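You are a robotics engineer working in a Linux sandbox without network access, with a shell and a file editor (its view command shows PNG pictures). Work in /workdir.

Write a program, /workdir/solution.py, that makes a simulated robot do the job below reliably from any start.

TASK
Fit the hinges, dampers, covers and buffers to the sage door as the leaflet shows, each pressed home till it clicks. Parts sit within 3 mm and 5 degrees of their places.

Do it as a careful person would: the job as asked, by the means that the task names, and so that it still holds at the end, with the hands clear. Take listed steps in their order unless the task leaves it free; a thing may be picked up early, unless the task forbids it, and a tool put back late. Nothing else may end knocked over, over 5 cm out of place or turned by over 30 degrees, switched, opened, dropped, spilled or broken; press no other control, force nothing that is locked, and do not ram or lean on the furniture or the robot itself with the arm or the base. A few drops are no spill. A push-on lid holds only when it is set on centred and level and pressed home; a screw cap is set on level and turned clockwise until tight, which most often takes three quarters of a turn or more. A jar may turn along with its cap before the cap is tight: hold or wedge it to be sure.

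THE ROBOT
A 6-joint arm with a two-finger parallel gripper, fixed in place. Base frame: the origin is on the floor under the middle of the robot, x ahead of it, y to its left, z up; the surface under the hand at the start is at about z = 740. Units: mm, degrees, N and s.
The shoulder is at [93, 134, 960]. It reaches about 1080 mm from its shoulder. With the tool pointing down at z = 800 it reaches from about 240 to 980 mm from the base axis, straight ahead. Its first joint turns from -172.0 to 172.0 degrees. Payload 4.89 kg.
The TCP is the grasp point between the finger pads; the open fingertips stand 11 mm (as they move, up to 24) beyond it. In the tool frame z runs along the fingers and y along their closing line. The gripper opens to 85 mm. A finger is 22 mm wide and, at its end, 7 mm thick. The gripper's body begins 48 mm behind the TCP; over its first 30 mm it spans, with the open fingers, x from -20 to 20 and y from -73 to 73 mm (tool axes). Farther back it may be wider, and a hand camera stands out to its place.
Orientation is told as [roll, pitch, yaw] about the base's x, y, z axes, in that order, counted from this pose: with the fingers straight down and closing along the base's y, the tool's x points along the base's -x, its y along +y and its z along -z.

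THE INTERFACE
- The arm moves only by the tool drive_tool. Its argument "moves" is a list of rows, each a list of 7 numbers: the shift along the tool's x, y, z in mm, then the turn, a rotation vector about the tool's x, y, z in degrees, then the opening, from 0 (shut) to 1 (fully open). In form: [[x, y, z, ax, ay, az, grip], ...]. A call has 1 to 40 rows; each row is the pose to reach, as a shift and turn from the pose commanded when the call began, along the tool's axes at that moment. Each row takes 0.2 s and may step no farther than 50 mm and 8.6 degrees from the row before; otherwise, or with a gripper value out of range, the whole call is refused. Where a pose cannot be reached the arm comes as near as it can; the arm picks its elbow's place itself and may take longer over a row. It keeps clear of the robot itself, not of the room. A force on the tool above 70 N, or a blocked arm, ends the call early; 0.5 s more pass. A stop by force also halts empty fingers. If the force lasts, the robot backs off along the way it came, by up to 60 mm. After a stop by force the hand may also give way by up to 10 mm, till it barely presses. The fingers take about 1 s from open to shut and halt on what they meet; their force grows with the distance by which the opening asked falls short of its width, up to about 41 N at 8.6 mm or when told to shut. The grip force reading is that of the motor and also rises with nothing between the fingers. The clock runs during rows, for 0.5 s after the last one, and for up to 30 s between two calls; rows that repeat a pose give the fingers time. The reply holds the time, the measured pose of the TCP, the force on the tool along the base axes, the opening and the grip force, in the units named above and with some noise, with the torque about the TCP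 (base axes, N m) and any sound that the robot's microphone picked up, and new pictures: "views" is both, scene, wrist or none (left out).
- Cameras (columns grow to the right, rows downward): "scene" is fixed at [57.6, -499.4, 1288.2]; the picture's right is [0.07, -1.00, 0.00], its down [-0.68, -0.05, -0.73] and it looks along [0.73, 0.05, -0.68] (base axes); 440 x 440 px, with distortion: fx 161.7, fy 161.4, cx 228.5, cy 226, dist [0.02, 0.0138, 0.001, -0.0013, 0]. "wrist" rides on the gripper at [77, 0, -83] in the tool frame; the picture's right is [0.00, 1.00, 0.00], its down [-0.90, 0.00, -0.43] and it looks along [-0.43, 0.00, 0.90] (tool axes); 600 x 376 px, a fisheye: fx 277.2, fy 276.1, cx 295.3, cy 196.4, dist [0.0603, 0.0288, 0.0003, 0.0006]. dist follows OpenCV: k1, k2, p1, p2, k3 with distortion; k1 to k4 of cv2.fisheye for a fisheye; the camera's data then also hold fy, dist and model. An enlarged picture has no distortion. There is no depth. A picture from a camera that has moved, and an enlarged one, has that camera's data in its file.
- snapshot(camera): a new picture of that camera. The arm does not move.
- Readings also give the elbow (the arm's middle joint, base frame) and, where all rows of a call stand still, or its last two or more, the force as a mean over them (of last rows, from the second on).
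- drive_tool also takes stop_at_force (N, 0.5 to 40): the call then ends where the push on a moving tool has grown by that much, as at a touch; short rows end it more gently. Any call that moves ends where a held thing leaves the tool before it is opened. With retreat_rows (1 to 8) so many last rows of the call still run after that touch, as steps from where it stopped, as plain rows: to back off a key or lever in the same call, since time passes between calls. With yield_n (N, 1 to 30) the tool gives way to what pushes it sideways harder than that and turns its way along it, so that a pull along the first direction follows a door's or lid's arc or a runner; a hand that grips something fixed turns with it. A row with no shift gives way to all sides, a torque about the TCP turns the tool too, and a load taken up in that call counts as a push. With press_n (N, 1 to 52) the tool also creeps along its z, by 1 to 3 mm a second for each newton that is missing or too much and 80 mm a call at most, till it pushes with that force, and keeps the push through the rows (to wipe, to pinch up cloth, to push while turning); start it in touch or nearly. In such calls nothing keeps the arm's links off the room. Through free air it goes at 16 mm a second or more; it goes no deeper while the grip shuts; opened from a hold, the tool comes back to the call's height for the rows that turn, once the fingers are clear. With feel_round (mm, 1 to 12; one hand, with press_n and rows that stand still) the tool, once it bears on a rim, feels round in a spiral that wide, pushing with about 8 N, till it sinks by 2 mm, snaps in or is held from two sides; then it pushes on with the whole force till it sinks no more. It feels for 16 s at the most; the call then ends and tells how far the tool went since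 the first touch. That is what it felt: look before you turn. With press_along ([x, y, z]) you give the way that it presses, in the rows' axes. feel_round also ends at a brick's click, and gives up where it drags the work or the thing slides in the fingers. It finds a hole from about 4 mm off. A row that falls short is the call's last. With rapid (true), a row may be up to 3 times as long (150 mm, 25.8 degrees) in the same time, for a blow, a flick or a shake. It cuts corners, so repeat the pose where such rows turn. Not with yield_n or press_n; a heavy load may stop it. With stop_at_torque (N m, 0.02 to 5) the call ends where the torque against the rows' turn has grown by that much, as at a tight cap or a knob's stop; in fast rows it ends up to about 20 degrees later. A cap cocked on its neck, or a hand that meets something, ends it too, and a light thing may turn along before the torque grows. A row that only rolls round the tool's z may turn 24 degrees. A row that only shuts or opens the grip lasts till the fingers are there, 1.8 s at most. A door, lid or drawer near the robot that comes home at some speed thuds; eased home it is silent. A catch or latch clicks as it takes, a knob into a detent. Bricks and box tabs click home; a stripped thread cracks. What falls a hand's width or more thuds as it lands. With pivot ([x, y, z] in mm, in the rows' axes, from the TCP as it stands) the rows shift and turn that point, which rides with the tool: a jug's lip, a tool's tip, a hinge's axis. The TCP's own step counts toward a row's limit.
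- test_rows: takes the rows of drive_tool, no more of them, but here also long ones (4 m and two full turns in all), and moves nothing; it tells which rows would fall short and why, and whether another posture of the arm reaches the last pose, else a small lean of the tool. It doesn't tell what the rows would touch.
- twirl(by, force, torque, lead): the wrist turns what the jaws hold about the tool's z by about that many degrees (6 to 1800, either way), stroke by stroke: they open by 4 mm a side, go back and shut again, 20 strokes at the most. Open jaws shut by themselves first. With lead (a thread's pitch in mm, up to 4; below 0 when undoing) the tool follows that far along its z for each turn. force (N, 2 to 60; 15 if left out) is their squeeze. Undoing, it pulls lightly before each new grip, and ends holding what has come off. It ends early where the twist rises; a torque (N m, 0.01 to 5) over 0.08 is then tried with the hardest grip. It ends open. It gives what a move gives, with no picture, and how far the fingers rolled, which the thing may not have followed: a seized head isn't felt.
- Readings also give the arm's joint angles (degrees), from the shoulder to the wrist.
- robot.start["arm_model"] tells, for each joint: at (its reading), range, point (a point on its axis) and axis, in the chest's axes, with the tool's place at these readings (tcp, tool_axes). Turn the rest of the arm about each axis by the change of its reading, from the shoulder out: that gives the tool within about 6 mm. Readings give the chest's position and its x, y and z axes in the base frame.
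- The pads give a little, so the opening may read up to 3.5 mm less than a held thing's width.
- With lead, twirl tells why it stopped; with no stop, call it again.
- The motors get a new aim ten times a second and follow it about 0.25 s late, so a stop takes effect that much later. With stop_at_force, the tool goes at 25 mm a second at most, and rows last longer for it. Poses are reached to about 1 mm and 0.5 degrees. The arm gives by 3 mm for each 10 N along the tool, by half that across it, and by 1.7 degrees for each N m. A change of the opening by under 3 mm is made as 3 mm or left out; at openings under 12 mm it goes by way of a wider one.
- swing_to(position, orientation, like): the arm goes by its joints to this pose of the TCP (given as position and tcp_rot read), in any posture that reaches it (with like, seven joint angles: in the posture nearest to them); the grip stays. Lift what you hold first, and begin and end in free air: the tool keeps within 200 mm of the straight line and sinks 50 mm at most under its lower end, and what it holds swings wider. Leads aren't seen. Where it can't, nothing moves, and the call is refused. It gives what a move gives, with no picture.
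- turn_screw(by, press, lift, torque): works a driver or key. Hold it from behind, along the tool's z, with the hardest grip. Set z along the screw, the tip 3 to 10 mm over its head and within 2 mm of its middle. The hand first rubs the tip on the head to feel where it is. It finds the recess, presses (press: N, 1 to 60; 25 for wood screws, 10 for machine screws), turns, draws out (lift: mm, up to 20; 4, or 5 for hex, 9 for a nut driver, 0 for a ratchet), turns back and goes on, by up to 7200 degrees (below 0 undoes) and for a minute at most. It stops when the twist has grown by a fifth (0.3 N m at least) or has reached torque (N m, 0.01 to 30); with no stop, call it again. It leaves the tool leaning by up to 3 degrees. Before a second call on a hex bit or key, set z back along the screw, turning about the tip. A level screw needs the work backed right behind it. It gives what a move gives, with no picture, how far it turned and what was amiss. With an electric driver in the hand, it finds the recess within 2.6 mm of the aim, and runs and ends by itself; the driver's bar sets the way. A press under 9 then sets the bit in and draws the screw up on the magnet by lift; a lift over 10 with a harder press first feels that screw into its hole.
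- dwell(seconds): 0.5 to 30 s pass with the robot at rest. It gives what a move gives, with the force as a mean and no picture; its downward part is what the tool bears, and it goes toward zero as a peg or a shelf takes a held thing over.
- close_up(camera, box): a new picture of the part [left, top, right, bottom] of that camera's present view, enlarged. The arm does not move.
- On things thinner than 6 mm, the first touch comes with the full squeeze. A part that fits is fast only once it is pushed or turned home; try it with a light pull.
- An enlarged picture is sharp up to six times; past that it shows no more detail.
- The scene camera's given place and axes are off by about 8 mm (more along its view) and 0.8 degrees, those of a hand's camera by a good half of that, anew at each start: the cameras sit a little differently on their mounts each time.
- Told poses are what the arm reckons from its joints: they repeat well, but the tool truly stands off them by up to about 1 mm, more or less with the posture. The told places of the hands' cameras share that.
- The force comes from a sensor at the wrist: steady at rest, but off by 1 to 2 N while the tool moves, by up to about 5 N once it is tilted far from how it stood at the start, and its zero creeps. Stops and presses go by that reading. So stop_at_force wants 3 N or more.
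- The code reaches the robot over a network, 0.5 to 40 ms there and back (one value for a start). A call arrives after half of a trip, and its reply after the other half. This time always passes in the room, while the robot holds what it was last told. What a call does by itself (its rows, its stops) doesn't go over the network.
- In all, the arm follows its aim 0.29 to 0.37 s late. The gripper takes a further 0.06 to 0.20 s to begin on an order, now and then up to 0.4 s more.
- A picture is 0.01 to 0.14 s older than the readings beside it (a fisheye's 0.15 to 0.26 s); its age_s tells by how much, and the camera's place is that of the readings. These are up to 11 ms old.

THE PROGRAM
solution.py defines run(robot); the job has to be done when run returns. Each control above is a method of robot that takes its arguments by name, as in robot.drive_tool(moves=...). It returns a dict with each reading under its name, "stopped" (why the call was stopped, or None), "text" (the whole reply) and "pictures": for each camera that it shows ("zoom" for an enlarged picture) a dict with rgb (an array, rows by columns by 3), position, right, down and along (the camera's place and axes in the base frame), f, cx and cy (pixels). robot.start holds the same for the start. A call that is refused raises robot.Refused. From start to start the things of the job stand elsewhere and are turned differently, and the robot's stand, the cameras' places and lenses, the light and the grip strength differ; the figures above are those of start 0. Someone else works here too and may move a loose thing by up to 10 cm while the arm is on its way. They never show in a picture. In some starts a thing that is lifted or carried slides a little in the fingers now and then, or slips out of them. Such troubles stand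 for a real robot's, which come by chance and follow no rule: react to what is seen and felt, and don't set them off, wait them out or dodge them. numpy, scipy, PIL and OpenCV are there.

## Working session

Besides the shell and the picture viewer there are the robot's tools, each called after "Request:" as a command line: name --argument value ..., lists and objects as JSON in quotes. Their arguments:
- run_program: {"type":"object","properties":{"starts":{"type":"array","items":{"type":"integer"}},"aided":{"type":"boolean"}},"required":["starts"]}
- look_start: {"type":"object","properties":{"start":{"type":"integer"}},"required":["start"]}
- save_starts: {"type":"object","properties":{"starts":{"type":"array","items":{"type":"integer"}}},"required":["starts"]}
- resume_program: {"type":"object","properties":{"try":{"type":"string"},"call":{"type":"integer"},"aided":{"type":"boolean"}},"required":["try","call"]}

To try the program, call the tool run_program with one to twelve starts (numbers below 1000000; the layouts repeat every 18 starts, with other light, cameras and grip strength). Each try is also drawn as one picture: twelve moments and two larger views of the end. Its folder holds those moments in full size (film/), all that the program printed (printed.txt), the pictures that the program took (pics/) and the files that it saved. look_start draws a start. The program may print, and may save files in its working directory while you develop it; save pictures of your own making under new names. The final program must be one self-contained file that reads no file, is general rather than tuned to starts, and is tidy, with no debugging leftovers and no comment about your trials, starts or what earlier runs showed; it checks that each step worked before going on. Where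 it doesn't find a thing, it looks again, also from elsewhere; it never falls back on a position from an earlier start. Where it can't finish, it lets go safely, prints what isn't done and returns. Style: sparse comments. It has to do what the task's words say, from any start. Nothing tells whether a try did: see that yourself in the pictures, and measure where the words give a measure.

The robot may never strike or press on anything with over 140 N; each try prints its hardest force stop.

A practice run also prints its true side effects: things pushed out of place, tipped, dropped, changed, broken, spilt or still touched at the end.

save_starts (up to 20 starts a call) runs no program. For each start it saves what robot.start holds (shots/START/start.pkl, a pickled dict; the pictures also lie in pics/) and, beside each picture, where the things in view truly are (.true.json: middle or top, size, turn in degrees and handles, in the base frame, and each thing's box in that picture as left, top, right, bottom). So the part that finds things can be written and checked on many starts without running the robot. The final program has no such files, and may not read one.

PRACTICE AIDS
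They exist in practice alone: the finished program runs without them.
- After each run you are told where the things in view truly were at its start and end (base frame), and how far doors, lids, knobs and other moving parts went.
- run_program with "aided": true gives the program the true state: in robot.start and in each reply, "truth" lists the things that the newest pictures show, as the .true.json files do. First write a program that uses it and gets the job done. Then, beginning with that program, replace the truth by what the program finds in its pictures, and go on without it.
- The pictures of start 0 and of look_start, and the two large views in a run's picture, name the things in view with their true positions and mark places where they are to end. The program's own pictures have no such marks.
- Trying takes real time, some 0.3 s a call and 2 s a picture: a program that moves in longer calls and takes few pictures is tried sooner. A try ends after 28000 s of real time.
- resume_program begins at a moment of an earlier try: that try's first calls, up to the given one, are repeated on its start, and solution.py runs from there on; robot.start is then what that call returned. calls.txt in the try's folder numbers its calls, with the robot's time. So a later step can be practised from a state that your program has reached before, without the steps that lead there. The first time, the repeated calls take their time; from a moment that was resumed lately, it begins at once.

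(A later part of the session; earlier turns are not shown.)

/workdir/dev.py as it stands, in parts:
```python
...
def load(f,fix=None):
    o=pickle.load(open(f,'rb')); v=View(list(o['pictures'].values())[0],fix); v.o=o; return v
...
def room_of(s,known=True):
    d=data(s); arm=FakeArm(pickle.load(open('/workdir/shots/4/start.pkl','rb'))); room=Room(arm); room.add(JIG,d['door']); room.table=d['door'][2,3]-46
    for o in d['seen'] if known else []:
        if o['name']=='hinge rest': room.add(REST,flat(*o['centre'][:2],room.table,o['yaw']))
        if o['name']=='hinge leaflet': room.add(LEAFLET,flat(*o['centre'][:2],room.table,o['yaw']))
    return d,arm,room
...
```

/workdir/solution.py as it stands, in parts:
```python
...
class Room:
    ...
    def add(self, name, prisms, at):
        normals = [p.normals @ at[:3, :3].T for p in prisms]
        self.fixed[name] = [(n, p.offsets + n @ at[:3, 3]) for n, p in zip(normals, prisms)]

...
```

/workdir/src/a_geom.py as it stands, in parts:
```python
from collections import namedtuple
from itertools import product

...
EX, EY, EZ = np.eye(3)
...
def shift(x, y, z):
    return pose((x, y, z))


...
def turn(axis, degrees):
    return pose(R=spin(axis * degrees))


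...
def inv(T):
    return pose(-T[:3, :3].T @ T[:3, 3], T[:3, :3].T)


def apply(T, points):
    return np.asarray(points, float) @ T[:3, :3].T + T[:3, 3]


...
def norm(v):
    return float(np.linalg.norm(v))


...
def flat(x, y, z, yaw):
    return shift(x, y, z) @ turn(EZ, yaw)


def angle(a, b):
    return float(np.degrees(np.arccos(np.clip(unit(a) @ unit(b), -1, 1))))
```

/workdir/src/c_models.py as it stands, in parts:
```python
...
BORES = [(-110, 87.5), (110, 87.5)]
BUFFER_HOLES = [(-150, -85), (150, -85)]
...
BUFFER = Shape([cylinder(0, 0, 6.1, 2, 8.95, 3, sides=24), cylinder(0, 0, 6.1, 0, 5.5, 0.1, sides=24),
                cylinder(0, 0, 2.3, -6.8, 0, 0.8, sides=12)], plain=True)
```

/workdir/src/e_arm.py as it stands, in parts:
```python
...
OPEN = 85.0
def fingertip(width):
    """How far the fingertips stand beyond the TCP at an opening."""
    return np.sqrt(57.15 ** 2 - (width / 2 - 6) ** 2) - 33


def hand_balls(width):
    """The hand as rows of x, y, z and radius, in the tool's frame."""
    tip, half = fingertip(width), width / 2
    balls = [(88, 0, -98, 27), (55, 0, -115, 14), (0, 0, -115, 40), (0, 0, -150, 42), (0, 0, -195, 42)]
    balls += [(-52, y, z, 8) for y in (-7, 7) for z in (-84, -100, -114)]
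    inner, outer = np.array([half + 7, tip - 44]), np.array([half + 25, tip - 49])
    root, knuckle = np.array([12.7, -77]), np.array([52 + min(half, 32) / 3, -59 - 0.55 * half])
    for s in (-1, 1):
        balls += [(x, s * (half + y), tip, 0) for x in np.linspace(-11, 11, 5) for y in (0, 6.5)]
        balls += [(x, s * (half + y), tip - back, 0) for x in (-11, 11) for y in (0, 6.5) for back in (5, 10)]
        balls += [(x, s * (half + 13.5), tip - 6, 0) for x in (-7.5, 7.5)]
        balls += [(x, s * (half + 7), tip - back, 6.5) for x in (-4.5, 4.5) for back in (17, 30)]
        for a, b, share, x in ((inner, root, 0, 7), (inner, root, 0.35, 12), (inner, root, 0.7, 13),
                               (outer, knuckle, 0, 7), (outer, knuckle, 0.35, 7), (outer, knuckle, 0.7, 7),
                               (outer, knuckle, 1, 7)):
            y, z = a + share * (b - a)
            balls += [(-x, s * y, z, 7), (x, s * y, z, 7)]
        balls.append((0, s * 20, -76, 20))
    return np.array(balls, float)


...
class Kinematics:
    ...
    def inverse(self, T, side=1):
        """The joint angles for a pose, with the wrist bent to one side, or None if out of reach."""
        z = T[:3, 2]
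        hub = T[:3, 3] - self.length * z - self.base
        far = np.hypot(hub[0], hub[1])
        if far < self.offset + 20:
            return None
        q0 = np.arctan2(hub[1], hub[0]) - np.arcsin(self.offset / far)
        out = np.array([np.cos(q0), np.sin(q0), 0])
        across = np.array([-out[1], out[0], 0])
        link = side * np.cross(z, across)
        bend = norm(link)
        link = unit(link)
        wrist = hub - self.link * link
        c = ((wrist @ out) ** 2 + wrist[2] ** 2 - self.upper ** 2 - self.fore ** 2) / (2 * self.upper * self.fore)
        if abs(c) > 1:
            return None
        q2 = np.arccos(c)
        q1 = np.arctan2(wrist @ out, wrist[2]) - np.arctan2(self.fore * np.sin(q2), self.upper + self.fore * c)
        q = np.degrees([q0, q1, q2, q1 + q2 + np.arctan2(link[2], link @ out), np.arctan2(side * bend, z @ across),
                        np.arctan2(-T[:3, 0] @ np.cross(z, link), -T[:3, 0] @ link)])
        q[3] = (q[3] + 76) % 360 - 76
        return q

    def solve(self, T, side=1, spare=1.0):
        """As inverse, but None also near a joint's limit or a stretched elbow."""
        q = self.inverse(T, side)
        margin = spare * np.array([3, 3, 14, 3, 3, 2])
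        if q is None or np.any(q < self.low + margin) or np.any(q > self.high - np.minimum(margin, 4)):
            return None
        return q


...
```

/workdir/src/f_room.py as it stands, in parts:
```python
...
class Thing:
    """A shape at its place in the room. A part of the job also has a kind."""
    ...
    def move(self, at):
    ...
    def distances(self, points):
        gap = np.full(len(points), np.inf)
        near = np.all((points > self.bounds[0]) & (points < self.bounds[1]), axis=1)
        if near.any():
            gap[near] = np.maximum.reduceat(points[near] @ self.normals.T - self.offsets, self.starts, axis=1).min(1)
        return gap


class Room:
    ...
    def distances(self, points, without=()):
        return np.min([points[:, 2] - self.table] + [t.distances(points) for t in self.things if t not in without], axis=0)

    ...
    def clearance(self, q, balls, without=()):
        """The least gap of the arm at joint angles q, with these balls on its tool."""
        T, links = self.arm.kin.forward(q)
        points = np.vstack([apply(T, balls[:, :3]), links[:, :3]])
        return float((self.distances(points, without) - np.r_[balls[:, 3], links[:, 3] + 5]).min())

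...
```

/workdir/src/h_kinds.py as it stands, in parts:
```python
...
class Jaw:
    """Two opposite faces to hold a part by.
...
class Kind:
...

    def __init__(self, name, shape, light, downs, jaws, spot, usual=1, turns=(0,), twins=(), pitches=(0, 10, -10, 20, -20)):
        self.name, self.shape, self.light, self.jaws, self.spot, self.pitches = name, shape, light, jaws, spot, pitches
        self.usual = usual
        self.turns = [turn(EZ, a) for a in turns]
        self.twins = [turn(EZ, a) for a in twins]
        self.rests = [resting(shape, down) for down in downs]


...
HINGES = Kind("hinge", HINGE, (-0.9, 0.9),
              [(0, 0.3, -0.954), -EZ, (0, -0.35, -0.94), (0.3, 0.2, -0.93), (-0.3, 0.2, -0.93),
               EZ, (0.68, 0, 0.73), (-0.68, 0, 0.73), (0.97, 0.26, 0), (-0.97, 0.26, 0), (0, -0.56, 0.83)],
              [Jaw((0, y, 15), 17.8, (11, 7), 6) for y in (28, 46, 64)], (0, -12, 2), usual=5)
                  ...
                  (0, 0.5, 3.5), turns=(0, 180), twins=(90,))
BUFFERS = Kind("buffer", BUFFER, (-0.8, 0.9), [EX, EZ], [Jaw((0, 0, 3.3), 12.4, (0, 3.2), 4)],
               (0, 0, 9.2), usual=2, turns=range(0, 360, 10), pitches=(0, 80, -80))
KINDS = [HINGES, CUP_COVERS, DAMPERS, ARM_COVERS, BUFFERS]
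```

View /workdir/view/a.png

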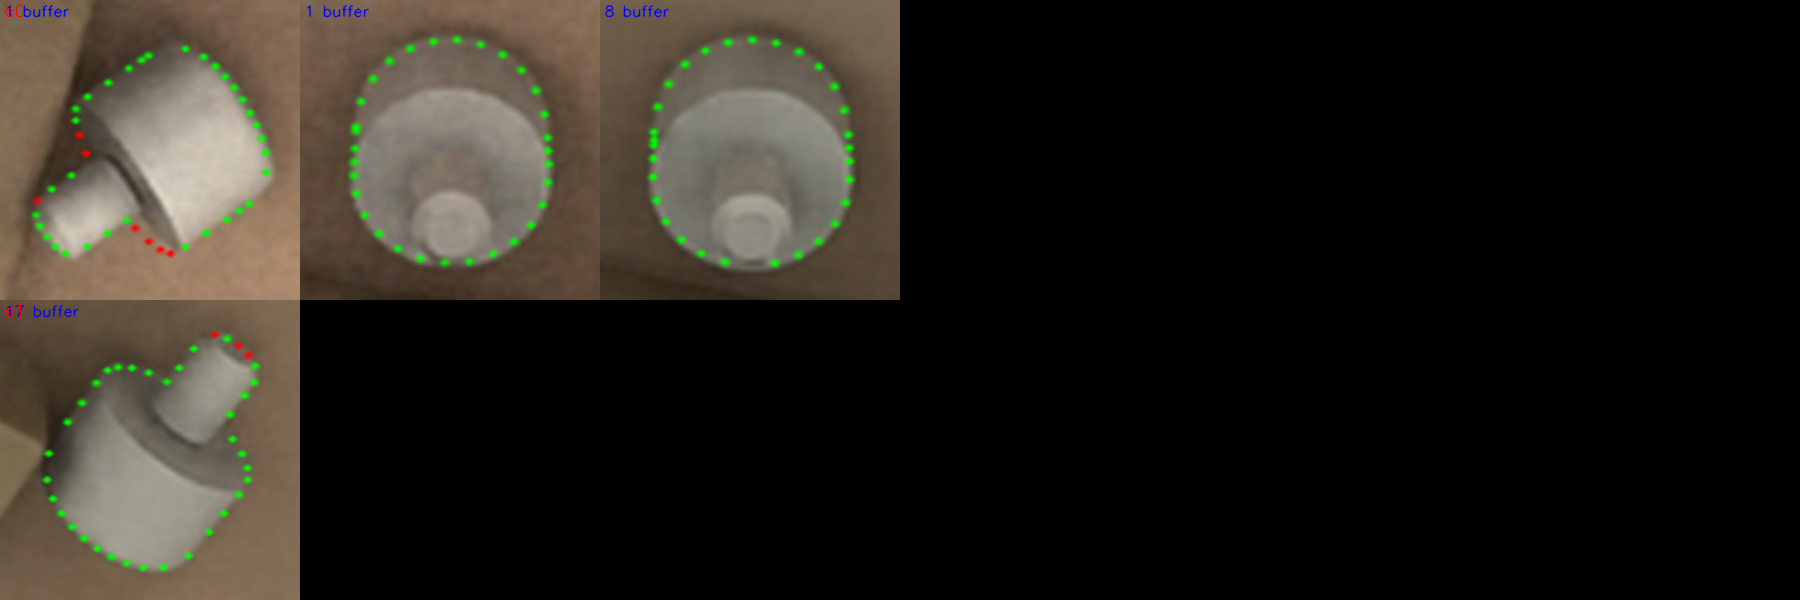

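```bash
cd /workdir; export OMP_NUM_THREADS=1
python3 - <<'E'
s=open('src/e_arm.py').read()
s=s.replace('''        """As inverse, but None also near a joint's limit or a stretched elbow."""''','''        """As inverse, but None also near a joint's limit, a stretched elbow or a straight wrist."""''')
s=s.replace('''            return None
        return q


class Arm''','''            return None
        return q if abs(np.sin(np.radians(q[4]))) > 0.25 * spare else None


class Arm''')
open('src/e_arm.py','w').write(s)
s=open('src/e_arm.py').read()
s=s.replace('''    return np.array(balls, float)
''','''    return np.array([(x, y, z, r and r + 1.5) for x, y, z, r in balls])
''').replace('def hand_balls(width):','@lru_cache(64)\ndef hand_balls(width):')
open('src/e_arm.py','w').write(s)
s=open('src/a_geom.py').read(); open('src/a_geom.py','w').write(s.replace('from itertools','from functools import lru_cache\nfrom itertools'))
E
cat > src/j_plan.py <<'E'
# ---------------------------------------------------------------- choosing grips

# grip is the tool's pose in the part's frame; goal is where the part is then taken
Plan = namedtuple("Plan", "cost grip width opening goal")
GAP = 0.6


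class Planner:
    """Finds grips that serve both to pick a part up and to put it down."""

    def __init__(self, arm, room):
        self.arm, self.room = arm, room

    def depth(self, T, widths, most, without):
        """How far the tool can go on from T, most at the most, with the fingertips clear."""
        tips = np.vstack([hand_balls(w)[hand_balls(w)[:, 3] == 0, :3] for w in widths])
        depths = np.arange(most, -8, -0.25)
        points = apply(T, tips) + depths[:, None, None] * T[:3, 2]
        clear = self.room.distances(points.reshape(-1, 3), without).reshape(len(depths), -1).min(1) >= GAP
        return depths[clear.argmax()] if clear.any() else -np.inf

    def leeway(self, T, widths, without):
        """The least gap of all but the fingertips on the way down to T; below zero if that is no way."""
        balls = np.vstack([hand_balls(w) for w in widths])
        least = np.inf
        for rise in (0, 10, 22, 40):
            q = self.arm.kin.solve(shift(0, 0, rise) @ T, self.arm.side)
            if q is None or self.room.clearance(q, balls, without) < GAP - 0.01:
                return -1
            least = min(least, self.room.clearance(q, balls[balls[:, 3] > 0], without)) if not rise else least
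        return least

    def candidates(self, kind, start, fitting):
        """Grips, as yet at no depth, that point down on a part lying at start. The plainest come first."""
        found = []
        for rank, jaw in enumerate(kind.jaws[:1] if fitting else kind.jaws):
            for same in kind.turns:
                frame = start @ same @ jaw.frame
                if abs(frame[2, 1]) > (0.6 if kind is HINGES else 0.12):
                    continue
                for pitch, flip in product(kind.pitches if fitting else range(-180, 180, 10), (0, 180)):
                    turned = turn(EY, pitch) @ turn(EZ, flip)
                    lean = angle((frame @ turned)[:3, 2], -EZ)
                    for offset in (0, 4.5, -4.5, 9, -9)[:3 if fitting and kind is not BUFFERS else 5] if lean < 85 else ():
                        cost = 25 * rank + 0.5 * lean + (abs(pitch) if fitting else 0) + flip / 12 + abs(offset)
                        found.append((cost, jaw, same, turned @ shift(offset, 0, -fingertip(jaw.width))))
        return sorted(found, key=lambda c: c[0])

    def plan(self, part, start, goals, fitting):
        """The best plan that takes a part from start to one of the goals, or None."""
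        kind, kin, best = part.kind, self.arm.kin, None
        itself = Thing(kind.shape, start)
        for cost, jaw, same, hand in self.candidates(kind, start, fitting):
            if best and cost >= best.cost:
                break
            grip = jaw.frame @ hand
            T = start @ same @ grip
            if kin.solve(T, self.arm.side) is None:
                continue
            face = apply(inv(grip), jaw.face)
            reach = np.sort(np.where(np.abs(face[:, 0]) < 11, face[:, 2] - fingertip(jaw.width) + 1, np.inf))
            for slack in (20, 9):
                widths = (jaw.width, min(jaw.width + slack / 2, OPEN - 1), min(jaw.width + slack, OPEN - 1))
                depth = self.depth(T, widths, jaw.depth, [part])
                if depth < reach[int(len(reach) * kind.hold)]:
                    continue
                there = T @ shift(0, 0, depth)
                leeway = self.leeway(there, widths, [part])
                balls = hand_balls(widths[2])
                if leeway < 0 or (itself.distances(apply(there, balls[:, :3])) < balls[:, 3]).any():
                    continue
                for goal, again in product(goals, kind.turns if fitting else kind.turns[:1]):
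                    end = goal @ again @ grip
                    q = kin.solve(end, self.arm.side) if end[2, 2] < -0.1 else None
                    if q is None:
                        continue
                    both = self.depth(end, (jaw.width, jaw.width + 9), depth, [part])
                    cover = np.mean(reach <= both)
                    total = (cost + 60 * (1 - cover) + 10 * (slack < 20) + 2 * max(0, 6 - leeway)
                             + 0.3 * angle(end[:3, 2], -EZ) + 20 * abs(np.cos(np.radians(q[4]))))
                    if cover <= kind.hold or (best and total >= best.cost):
                        continue
                    spare = self.leeway(end @ shift(0, 0, both), (jaw.width, jaw.width + 9), [part])
                    total += 2 * max(0, 8 - spare)
                    if spare >= 0 and (not best or total < best.cost):
                        best = Plan(total, same @ grip @ shift(0, 0, both), jaw.width, widths[2], goal @ again @ inv(same))
                break
        return best


E
python3 - <<'E'
s=open('src/h_kinds.py').read()
s=s.replace('twins=(), pitches','twins=(), hold=0.35, pitches').replace('self.usual = usual','self.usual, self.hold = usual, hold').replace('usual=2, turns','usual=2, hold=0.7, turns')
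open('src/h_kinds.py','w').write(s)
E
cat > /tmp/p.py <<'E'
exec(open('/workdir/dev.py').read())
found={**pickle.load(open('/tmp/found0.pkl','rb')),**pickle.load(open('/tmp/found1.pkl','rb'))}
K={k.name:k for k in KINDS}
OFF={'cup cover':(0,-12.4,3.5),'hinge damper':0,'damper':(0,28.8,22),'arm cover':(0,60.9,22)}
def desc(P,part,start):
    T=start@P.grip; E=P.goal@P.grip
    return f'cost {P.cost:.0f} w {P.width} open {P.opening:.0f} lean {angle(T[:3,2],-EZ):.0f}/{angle(E[:3,2],-EZ):.0f} grip {P.grip[:3,3].round(1)}'
for s in map(int,sys.argv[1:]):
    d,arm,room=room_of(s); door=d['door']; PL=Planner(arm,room)
    parts=[]
    for n,T in found[s]:
        if all(norm(p.middle-apply(T,K[n].shape.middle))>8 for p in parts): parts.append(room.add(K[n].shape,T,K[n]))
    if len(parts)!=10: print(s,'parts',len(parts))
    for kind in KINDS:
        for i,part in enumerate([p for p in parts if p.kind is kind][:2]):
            seat=door@shift(*BUFFER_HOLES[i],0) if kind is BUFFERS else door@shift(*BORES[i],0)@shift(*OFF.get(kind.name,(0,0,0)))
            t0=time.time(); P=PL.plan(part,part.pose,[seat],True); how='direct'
            if not P:
                how='stage'; stages=[door@flat(0,0,-6,a)@kind.rests[0] for a in range(0,360,30)]
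                if kind is BUFFERS:
                    stages+=[door@flat(x,y,0,a)@kind.rests[0] for x,y in ((152,-30),(-152,-30)) for a in range(0,360,30)]
                    P=PL.plan(part,part.pose,[door@shift(*BUFFER_HOLES[1],0)],True); how='hole'
                if not P: P=PL.plan(part,part.pose,stages,False); how='stage'
            if not P or how!='direct' or P.cost>(150 if kind is BUFFERS else 55):
                print(s,kind.name,i,apply(inv(door),part.middle)[:2].round(),f'r {norm(part.middle[:2]-[60,0]):.0f}',how,desc(P,part,part.pose) if P else 'NONE',round(time.time()-t0,1))
            part.move(seat)
E
time (python3 /tmp/p.py 0 1 2 3 4 5 6 7 8 > /tmp/c0.txt & python3 /tmp/p.py 9 10 11 12 13 14 15 16 17 > /tmp/c1.txt; wait); cat /tmp/c0.txt /tmp/c1.txt
```

```text
0 cup cover 1 [405.  84.] r 940 stage cost 65 w 22.6 open 43 lean 10/10 grip [ 3.9 -0.  22.8] 1.1
0 buffer 0 [-269.   55.] r 831 direct cost 156 w 12.4 open 32 lean 10/80 grip [-20.3   0.   16. ] 1.5
0 buffer 1 [ -86. -171.] r 575 direct cost 162 w 12.4 open 32 lean 10/80 grip [-20.3   0.   16. ] 1.3
1 hinge 1 [-428.  119.] r 895 stage cost 47 w 17.8 open 38 lean 4/13 grip [ 0.  37.  30.7] 1.3
1 cup cover 0 [249.  70.] r 743 stage cost 49 w 22.6 open 43 lean 0/0 grip [ 0.   0.  21.6] 4.0
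1 buffer 0 [-217.   95.] r 781 stage NONE 11.1
1 buffer 1 [-110. -145.] r 521 stage NONE 62.5
2 hinge 0 [-454.   57.] r 918 stage cost 52 w 17.8 open 27 lean 17/13 grip [ 0.  15.1 28.4] 2.7
2 buffer 0 [-361.  -95.] r 741 direct cost 161 w 12.4 open 32 lean 10/80 grip [-20.3   0.   16. ] 0.6
3 hinge 0 [-442.  146.] r 1004 stage cost 58 w 17.8 open 38 lean 30/13 grip [ 0.  15.5 36.7] 1.2
3 buffer 0 [-275. -248.] r 606 direct cost 156 w 12.4 open 32 lean 10/80 grip [-20.3   0.   16. ] 1.2
4 hinge 1 [-429.  139.] r 957 stage cost 63 w 17.8 open 38 lean 60/57 grip [ 0.  39.6 28.8] 0.5
4 buffer 0 [-207. -192.] r 560 direct cost 152 w 12.4 open 32 lean 10/80 grip [-20.3   0.   16. ] 1.8
4 buffer 1 [-251.   77.] r 808 stage NONE 4.4
5 arm cover 0 [233. -65.] r 673 stage cost 50 w 27.8 open 48 lean 0/0 grip [ 0.   0.  17.6] 11.3
5 buffer 0 [-507.  -41.] r 914 direct cost 157 w 12.4 open 32 lean 10/80 grip [-20.3   0.   16. ] 1.3
5 buffer 1 [-361.  -77.] r 795 direct cost 150 w 12.4 open 32 lean 10/80 grip [-20.3   0.   16. ] 1.3
6 hinge 0 [-500.  100.] r 941 stage cost 25 w 17.8 open 38 lean 13/13 grip [ 0.  19.  30.7] 0.7
6 buffer 0 [-256.  -62.] r 666 direct cost 159 w 12.4 open 32 lean 10/80 grip [-20.3   0.   16. ] 1.8
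7 arm cover 0 [235.  46.] r 684 direct cost 61 w 23.4 open 32 lean 0/0 grip [ 0.   0.  19.4] 1.6
8 parts 9
8 hinge 0 [-482.   25.] r 959 stage cost 34 w 17.8 open 38 lean 13/13 grip [ 0.  15.1 28.4] 1.1
8 cup cover 0 [ 161. -178.] r 569 direct cost 58 w 67.6 open 77 lean 0/0 grip [ 0.   4.5 15.9] 0.2
8 arm cover 0 [ 338. -117.] r 672 direct cost 58 w 23.4 open 43 lean 10/10 grip [ 0.   3.6 18.1] 0.6
8 buffer 0 [-234. -235.] r 604 direct cost 158 w 12.4 open 32 lean 10/80 grip [-20.3   0.   16. ] 1.4
8 buffer 1 [-103. -145.] r 629 stage NONE 64.6
9 parts 9
9 arm cover 0 [235. -74.] r 616 direct cost 67 w 23.4 open 32 lean 0/0 grip [-0.  -4.5 18.9] 0.4
9 buffer 0 [-169. -213.] r 535 direct cost 154 w 12.4 open 32 lean 10/80 grip [-20.3   0.   16. ] 1.3
9 buffer 1 [-253.   22.] r 781 stage NONE 5.8
10 buffer 0 [-298.  100.] r 751 direct cost 173 w 12.4 open 21 lean 10/80 grip [-20.3   0.   16. ] 1.5
11 hinge 1 [-277.  171.] r 940 stage cost 25 w 17.8 open 38 lean 13/13 grip [ 0.  19.  30.7] 0.9
11 buffer 0 [-512.  -66.] r 872 direct cost 156 w 12.4 open 32 lean 10/80 grip [-20.3   0.   16. ] 1.3
12 parts 9
12 cup cover 0 [246. -98.] r 658 stage cost 49 w 22.6 open 43 lean 0/0 grip [ 0.   0.  21.6] 3.7
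12 buffer 0 [-503.  -77.] r 851 direct cost 157 w 12.4 open 32 lean 10/80 grip [-20.3   0.   16. ] 1.3
13 buffer 0 [-332.  100.] r 871 direct cost 156 w 12.4 open 32 lean 10/80 grip [-20.3   0.   16. ] 1.4
14 parts 9
14 buffer 0 [-378. -216.] r 663 direct cost 154 w 12.4 open 32 lean 10/80 grip [-20.3   0.   16. ] 1.4
15 parts 9
15 buffer 0 [  68. -194.] r 485 stage NONE 2.5
16 parts 9
16 hinge 1 [-343.  131.] r 945 direct cost 71 w 17.8 open 38 lean 37/20 grip [ 0.  35.3 35. ] 0.1
16 buffer 0 [-500.  -65.] r 892 direct cost 157 w 12.4 open 32 lean 10/80 grip [-20.3   0.   16. ] 1.3
17 parts 8
17 buffer 0 [-447.  -49.] r 729 stage NONE 1.4
real	3m31.575s
user	4m22.465s
sys	0m3.313s
```

```bash
cd /workdir; export OMP_NUM_THREADS=1; cat > /tmp/q.py <<'E'
exec(open('/workdir/dev.py').read())
found={**pickle.load(open('/tmp/found0.pkl','rb')),**pickle.load(open('/tmp/found1.pkl','rb'))}
for s,i in ((15,0),(4,1),(17,0),(1,0),(1,1),(8,1)):
    d,arm,room=room_of(s); door=d['door']; PL=Planner(arm,room)
    T=[T for n,T in found[s] if n=='buffer'][i]; part=room.add(BUFFER,T,BUFFERS)
    print(s,apply(inv(door),part.middle),'head dir (door)',inv(door)[:3,:3]@T[:3,2],T[2,3]-room.table)
    out=[]
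    for cost,jaw,same,hand in PL.candidates(BUFFERS,T,False)[:400]:
        grip=jaw.frame@hand; X=T@same@grip
        q=arm.kin.solve(X)
        if q is None: out.append((cost,'ik')); continue
        face=apply(inv(grip),jaw.face); reach=np.sort(np.where(np.abs(face[:,0])<11,face[:,2]-fingertip(jaw.width)+1,np.inf))
        dp=PL.depth(X,(12.4,17,21.4),4,[part]); out.append((round(cost),float(dp),round(float(reach[84]),1),round(PL.leeway(X@shift(0,0,dp),(12.4,17,21.4),[part]),1) if dp>-8 else None))
    print([o for o in out if o[1]!='ik'][:8],sum(o[1]=='ik' for o in out),len(out))
E
python3 /tmp/q.py
```

```text
15 [  67.67 -194.45  -39.85] head dir (door) [ 0.45  0.89 -0.  ] 6.154920701372248
[(0, 4.0, 1.0, 11.2), (5, 4.0, 1.0, 11.2), (5, 4.0, 1.0, 11.2), (5, 3.5, 1.2, 10.7), (5, 3.5, 1.2, 10.7), (9, 4.0, 1.0, 11.2), (9, 4.0, 1.0, 11.2), (9, 2.75, 1.2, 10.6)] 194 340
4 [-251.26   76.84  -39.85] head dir (door) [-0.93  0.37 -0.  ] 6.153070161803726
[(0, 4.0, 1.0, 1.6), (0, 4.0, 1.0, 1.6), (5, 4.0, 1.0, -1), (5, 4.0, 1.0, 6.1), (5, 4.0, 1.0, 6.1), (5, 4.0, 1.0, -1), (5, 3.5, 1.2, 4.0), (5, 3.5, 1.2, 4.0)] 120 340
17 [-447.32  -49.06  -39.85] head dir (door) [-0.01  1.   -0.  ] 6.1520893554666145
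[(0, -6.5, 1.0, 9.7), (0, -6.5, 1.0, 9.7), (5, -6.5, 1.0, 9.7), (5, -6.5, 1.0, 9.7), (5, -6.5, 1.0, 9.7), (5, -6.5, 1.0, 9.7), (5, -6.75, 1.2, 8.8), (5, -6.75, 1.2, 8.8)] 80 340
1 [-216.63   94.54  -39.85] head dir (door) [-0.62 -0.79 -0.  ] 6.15241166142232
[(0, -3.5, 1.0, 4.2), (0, -3.5, 1.0, 4.2), (5, -6.5, 1.0, 4.6), (5, -3.5, 1.0, 4.2), (5, -3.5, 1.0, 4.2), (5, -6.5, 1.0, 4.6), (5, -5.5, 1.2, 4.1), (5, -5.5, 1.2, 4.1)] 80 340
1 [-110.49 -145.13  -38.12] head dir (door) [ 0. -0. -1.] 8.953079444799073
[(0, -inf, 2.3, None), (0, -4.0, 2.3, 4.3), (0, -4.0, 2.3, 1.7), (0, -inf, 2.3, None), (0, -inf, 2.3, None), (0, -inf, 2.3, None), (0, -inf, 2.3, None), (0, -4.0, 2.3, -1)] 14 400
8 [-103.41 -144.8   -38.12] head dir (door) [ 0. -0. -1.] 8.952678712332045
[(0, -inf, 2.3, None), (0, -inf, 2.3, None), (0, -inf, 2.3, None), (0, -inf, 2.3, None), (0, -inf, 2.3, None), (0, -inf, 2.3, None), (0, -4.0, 2.3, -1), (0, -4.0, 2.3, 2.3)] 11 400
```

```bash
cd /workdir; export OMP_NUM_THREADS=1; cat > src/j_plan.py <<'E'
# ---------------------------------------------------------------- choosing grips

# grip is the tool's pose in the part's frame; goal is where the part is then taken
Plan = namedtuple("Plan", "cost grip width opening skew goal")
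GAP = 0.6


class Planner:
    """Finds grips that serve both to pick a part up and to put it down."""

    def __init__(self, arm, room):
        self.arm, self.room = arm, room

    def depth(self, T, widths, most, part):
        """How far the tool can go on from T, up to most, with the fingertips clear of all but the part."""
        tips = np.vstack([hand_balls(w)[hand_balls(w)[:, 3] == 0, :3] for w in widths])
        for depths in (np.array([most]), np.arange(most, -3, -0.25)):
            points = apply(T, tips) + depths[:, None, None] * T[:3, 2]
            clear = self.room.distances(points.reshape(-1, 3), [part]).reshape(len(depths), -1).min(1) >= GAP
            if clear.any():
                return depths[clear.argmax()]
        return -np.inf

    def leeway(self, T, widths, part):
        """The least gap of the hand and the wrist at T; below zero if there is no way down to T."""
        balls = np.vstack([hand_balls(w) for w in widths])
        for rise in (40, 22, 10, 0):
            q = self.arm.kin.solve(shift(0, 0, rise) @ T, self.arm.side)
            if q is None or self.room.clearance(q, balls, [part]) < GAP - 0.01:
                return -1
        return self.room.clearance(q, balls[balls[:, 3] > 0], [part])

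    def candidates(self, kind, start, fitting):
        """Grips, as yet at no depth, that point down on a part lying at start. The plainest come first."""
        found = []
        offsets = (0, 4.5, -4.5) if fitting and kind is not BUFFERS else (0, 4.5, -4.5, 9, -9)
        for (rank, jaw), same in product(enumerate(kind.jaws[:1] if fitting else kind.jaws), kind.turns):
            frame = start @ same @ jaw.frame
            if abs(frame[2, 1]) > (0.6 if kind is HINGES else 0.1):
                continue
            for pitch, flip in product(kind.pitches if fitting else range(-180, 180, 10), (0, 180)):
                lean = angle((frame @ turn(EY, pitch))[:3, 2], -EZ)
                for skew in (0,) if fitting or lean > 15 or len(kind.turns) > 2 and start[2, 2] < -0.9 else (0, 20, -20, 40, -40):
                    for offset in offsets if lean < 85 else ():
                        cost = 25 * rank + 0.5 * lean + abs(pitch) * fitting + flip / 12 + abs(offset) + 2.5 * abs(skew)
                        found.append((cost, jaw, same, skew, (pitch, flip, offset)))
        return sorted(found, key=lambda c: c[0])

    def plan(self, part, start, goals, fitting):
        """The best plan that takes a part from start to one of the goals, or None."""
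        kind, kin, side, best = part.kind, self.arm.kin, self.arm.side, None
        itself = Thing(kind.shape, start)
        goals = np.array([goal @ same for goal in goals for same in kind.turns])
        for cost, jaw, same, skew, (pitch, flip, offset) in self.candidates(kind, start, fitting):
            if best and cost >= best.cost:
                break
            grip = jaw.frame @ turn(EY, pitch) @ turn(EZ, flip + skew) @ shift(offset, 0, -fingertip(jaw.width))
            T = start @ same @ grip
            ends = goals @ grip
            usable = (ends[:, 2, 2] < -0.1) & (np.abs(ends[:, 2, 1]) < 0.05 + 0.3 * bool(skew))
            if skew:
                usable &= np.abs(ends[:, 2, 2] - T[2, 2]) < 0.03
            # the depth from which each point of the face lies under the pads
            face = apply(inv(grip), jaw.face)
            covered = np.sort(np.where(np.abs(face[:, 0]) < 11, face[:, 2] - fingertip(jaw.width) + 1, np.inf))
            needed = covered[int(len(covered) * kind.hold)]
            if needed > jaw.depth or not usable.any() or kin.solve(T, side) is None:
                continue
            for slack in (20, 9):
                widths = (jaw.width, min(jaw.width + slack / 2, OPEN - 1), min(jaw.width + slack, OPEN - 1))
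                depth = self.depth(T, widths, jaw.depth, part)
                if depth < needed:
                    continue
                balls = hand_balls(widths[2] if skew else jaw.width + 3.8)
                if (itself.distances(apply(T @ shift(0, 0, depth), balls[:, :3])) < balls[:, 3] - 3.5 * (balls[:, 3] > 0)).any():
                    continue
                leeway = self.leeway(T @ shift(0, 0, depth), widths, part)
                if leeway < 0:
                    continue
                outset = cost + 10 * (slack < 20) + 2 * max(0, 6 - leeway)
                for goal, end in zip(goals[usable], ends[usable]):
                    q = kin.solve(end, side)
                    if q is None:
                        continue
                    total = outset + 0.3 * angle(end[:3, 2], -EZ) + 20 * abs(np.cos(np.radians(q[4])))
                    if best and total + 60 * np.mean(covered > depth) >= best.cost:
                        continue
                    both = self.depth(end, (jaw.width, jaw.width + 9), depth, part)
                    spare = self.leeway(end @ shift(0, 0, both), (jaw.width, jaw.width + 9), part) if both >= needed else -1
                    total += 60 * np.mean(covered > both) + 2 * max(0, 8 - spare)
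                    if spare >= 0 and (not best or total < best.cost - 1):
                        best = Plan(total, same @ grip @ shift(0, 0, both), jaw.width, widths[2], skew, goal @ inv(same))
                break
        return best


E
python3 - <<'E'
s=open('src/h_kinds.py').read()
s=s.replace('[Jaw((0, 0, 3.3), 12.4, (0, 3.2), 4)],','\n               [Jaw((0, 0, 3.1), 12.3, (0, 3), 4), Jaw((0, 0, -3.8), 4.7, (0, 2.2), 3)],').replace('EZ], \n','EZ],\n')
open('src/h_kinds.py','w').write(s)
s=open('/tmp/p.py').read()
s=s.replace("open {P.opening:.0f}","open {P.opening:.0f} skew {P.skew}").replace("P.cost>(150 if kind is BUFFERS else 55)","P.cost>(165 if kind is BUFFERS else 60) or time.time()-t0>4")
open('/tmp/p.py','w').write(s)
E
time (python3 /tmp/p.py 0 1 2 3 4 5 6 7 > /tmp/c0.txt & python3 /tmp/p.py 8 9 10 11 12 13 14 15 16 17 > /tmp/c1.txt; wait); cat /tmp/c0.txt /tmp/c1.txt
```

```text
0 cup cover 1 [405.  84.] r 940 stage cost 65 w 22.6 open 43 skew 0 lean 10/10 grip [ 3.9 -0.  22.8] 0.4
1 hinge 1 [-428.  119.] r 895 stage cost 47 w 17.8 open 38 skew 0 lean 4/13 grip [ 0.  37.  30.7] 0.4
1 cup cover 0 [249.  70.] r 743 stage cost 49 w 22.6 open 43 skew 0 lean 0/0 grip [ 0.   0.  21.6] 1.9
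1 buffer 0 [-217.   95.] r 781 stage cost 121 w 12.3 open 32 skew 40 lean 0/0 grip [-20.1  -5.8  10. ] 29.5
1 buffer 1 [-110. -145.] r 521 stage cost 80 w 4.7 open 25 skew 0 lean 30/60 grip [ -6.4  17.6 -18.2] 80.4
2 hinge 0 [-454.   57.] r 918 stage cost 53 w 17.8 open 27 skew 0 lean 26/23 grip [ 0.  16.4 28.8] 1.0
3 hinge 0 [-442.  146.] r 1004 stage cost 58 w 17.8 open 38 skew 0 lean 30/13 grip [ 0.  15.5 36.7] 0.3
4 hinge 1 [-429.  139.] r 957 stage cost 63 w 17.8 open 38 skew 0 lean 60/57 grip [ 0.  39.6 28.8] 0.2
4 buffer 1 [-251.   77.] r 808 stage cost 5 w 12.3 open 32 skew 0 lean 0/0 grip [-20.1   0.   -1.4] 1.6
5 arm cover 0 [233. -65.] r 673 stage cost 50 w 27.8 open 48 skew 0 lean 0/0 grip [ 0.   0.  17.6] 2.6
6 hinge 0 [-500.  100.] r 941 stage cost 25 w 17.8 open 38 skew 0 lean 13/13 grip [ 0.  19.  30.7] 0.1
7 arm cover 0 [235.  46.] r 684 direct cost 61 w 23.4 open 32 skew 0 lean 0/0 grip [ 0.   0.  19.4] 0.8
8 parts 9
8 hinge 0 [-482.   25.] r 959 stage cost 34 w 17.8 open 38 skew 0 lean 13/13 grip [ 0.  15.1 28.4] 0.2
8 buffer 1 [-103. -145.] r 629 stage cost 82 w 4.7 open 25 skew 0 lean 30/60 grip [-12.   14.3 -18.2] 76.2
9 parts 9
9 arm cover 0 [235. -74.] r 616 direct cost 67 w 23.4 open 32 skew 0 lean 0/0 grip [-0.  -4.5 18.9] 0.4
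9 buffer 1 [-253.   22.] r 781 stage cost 0 w 12.3 open 32 skew 0 lean 0/0 grip [-20.1   0.    3.1] 2.6
10 buffer 0 [-298.  100.] r 751 direct cost 173 w 12.3 open 21 skew 0 lean 10/80 grip [-20.3   0.   15.8] 1.4
11 hinge 1 [-277.  171.] r 940 stage cost 25 w 17.8 open 38 skew 0 lean 13/13 grip [ 0.  19.  30.7] 0.1
12 parts 9
12 cup cover 0 [246. -98.] r 658 stage cost 49 w 22.6 open 43 skew 0 lean 0/0 grip [ 0.   0.  21.6] 1.3
14 parts 9
15 parts 9
15 buffer 0 [  68. -194.] r 485 stage cost 0 w 12.3 open 32 skew 0 lean 0/0 grip [-20.1   0.    3.1] 0.8
16 parts 9
16 hinge 1 [-343.  131.] r 945 direct cost 71 w 17.8 open 38 skew 0 lean 37/20 grip [ 0.  35.3 35. ] 0.0
17 parts 8
17 buffer 0 [-447.  -49.] r 729 stage cost 46 w 4.7 open 25 skew 0 lean 0/0 grip [-21.    0.  -12.8] 2.0
real	2m17.661s
user	3m59.344s
sys	0m5.137s
```

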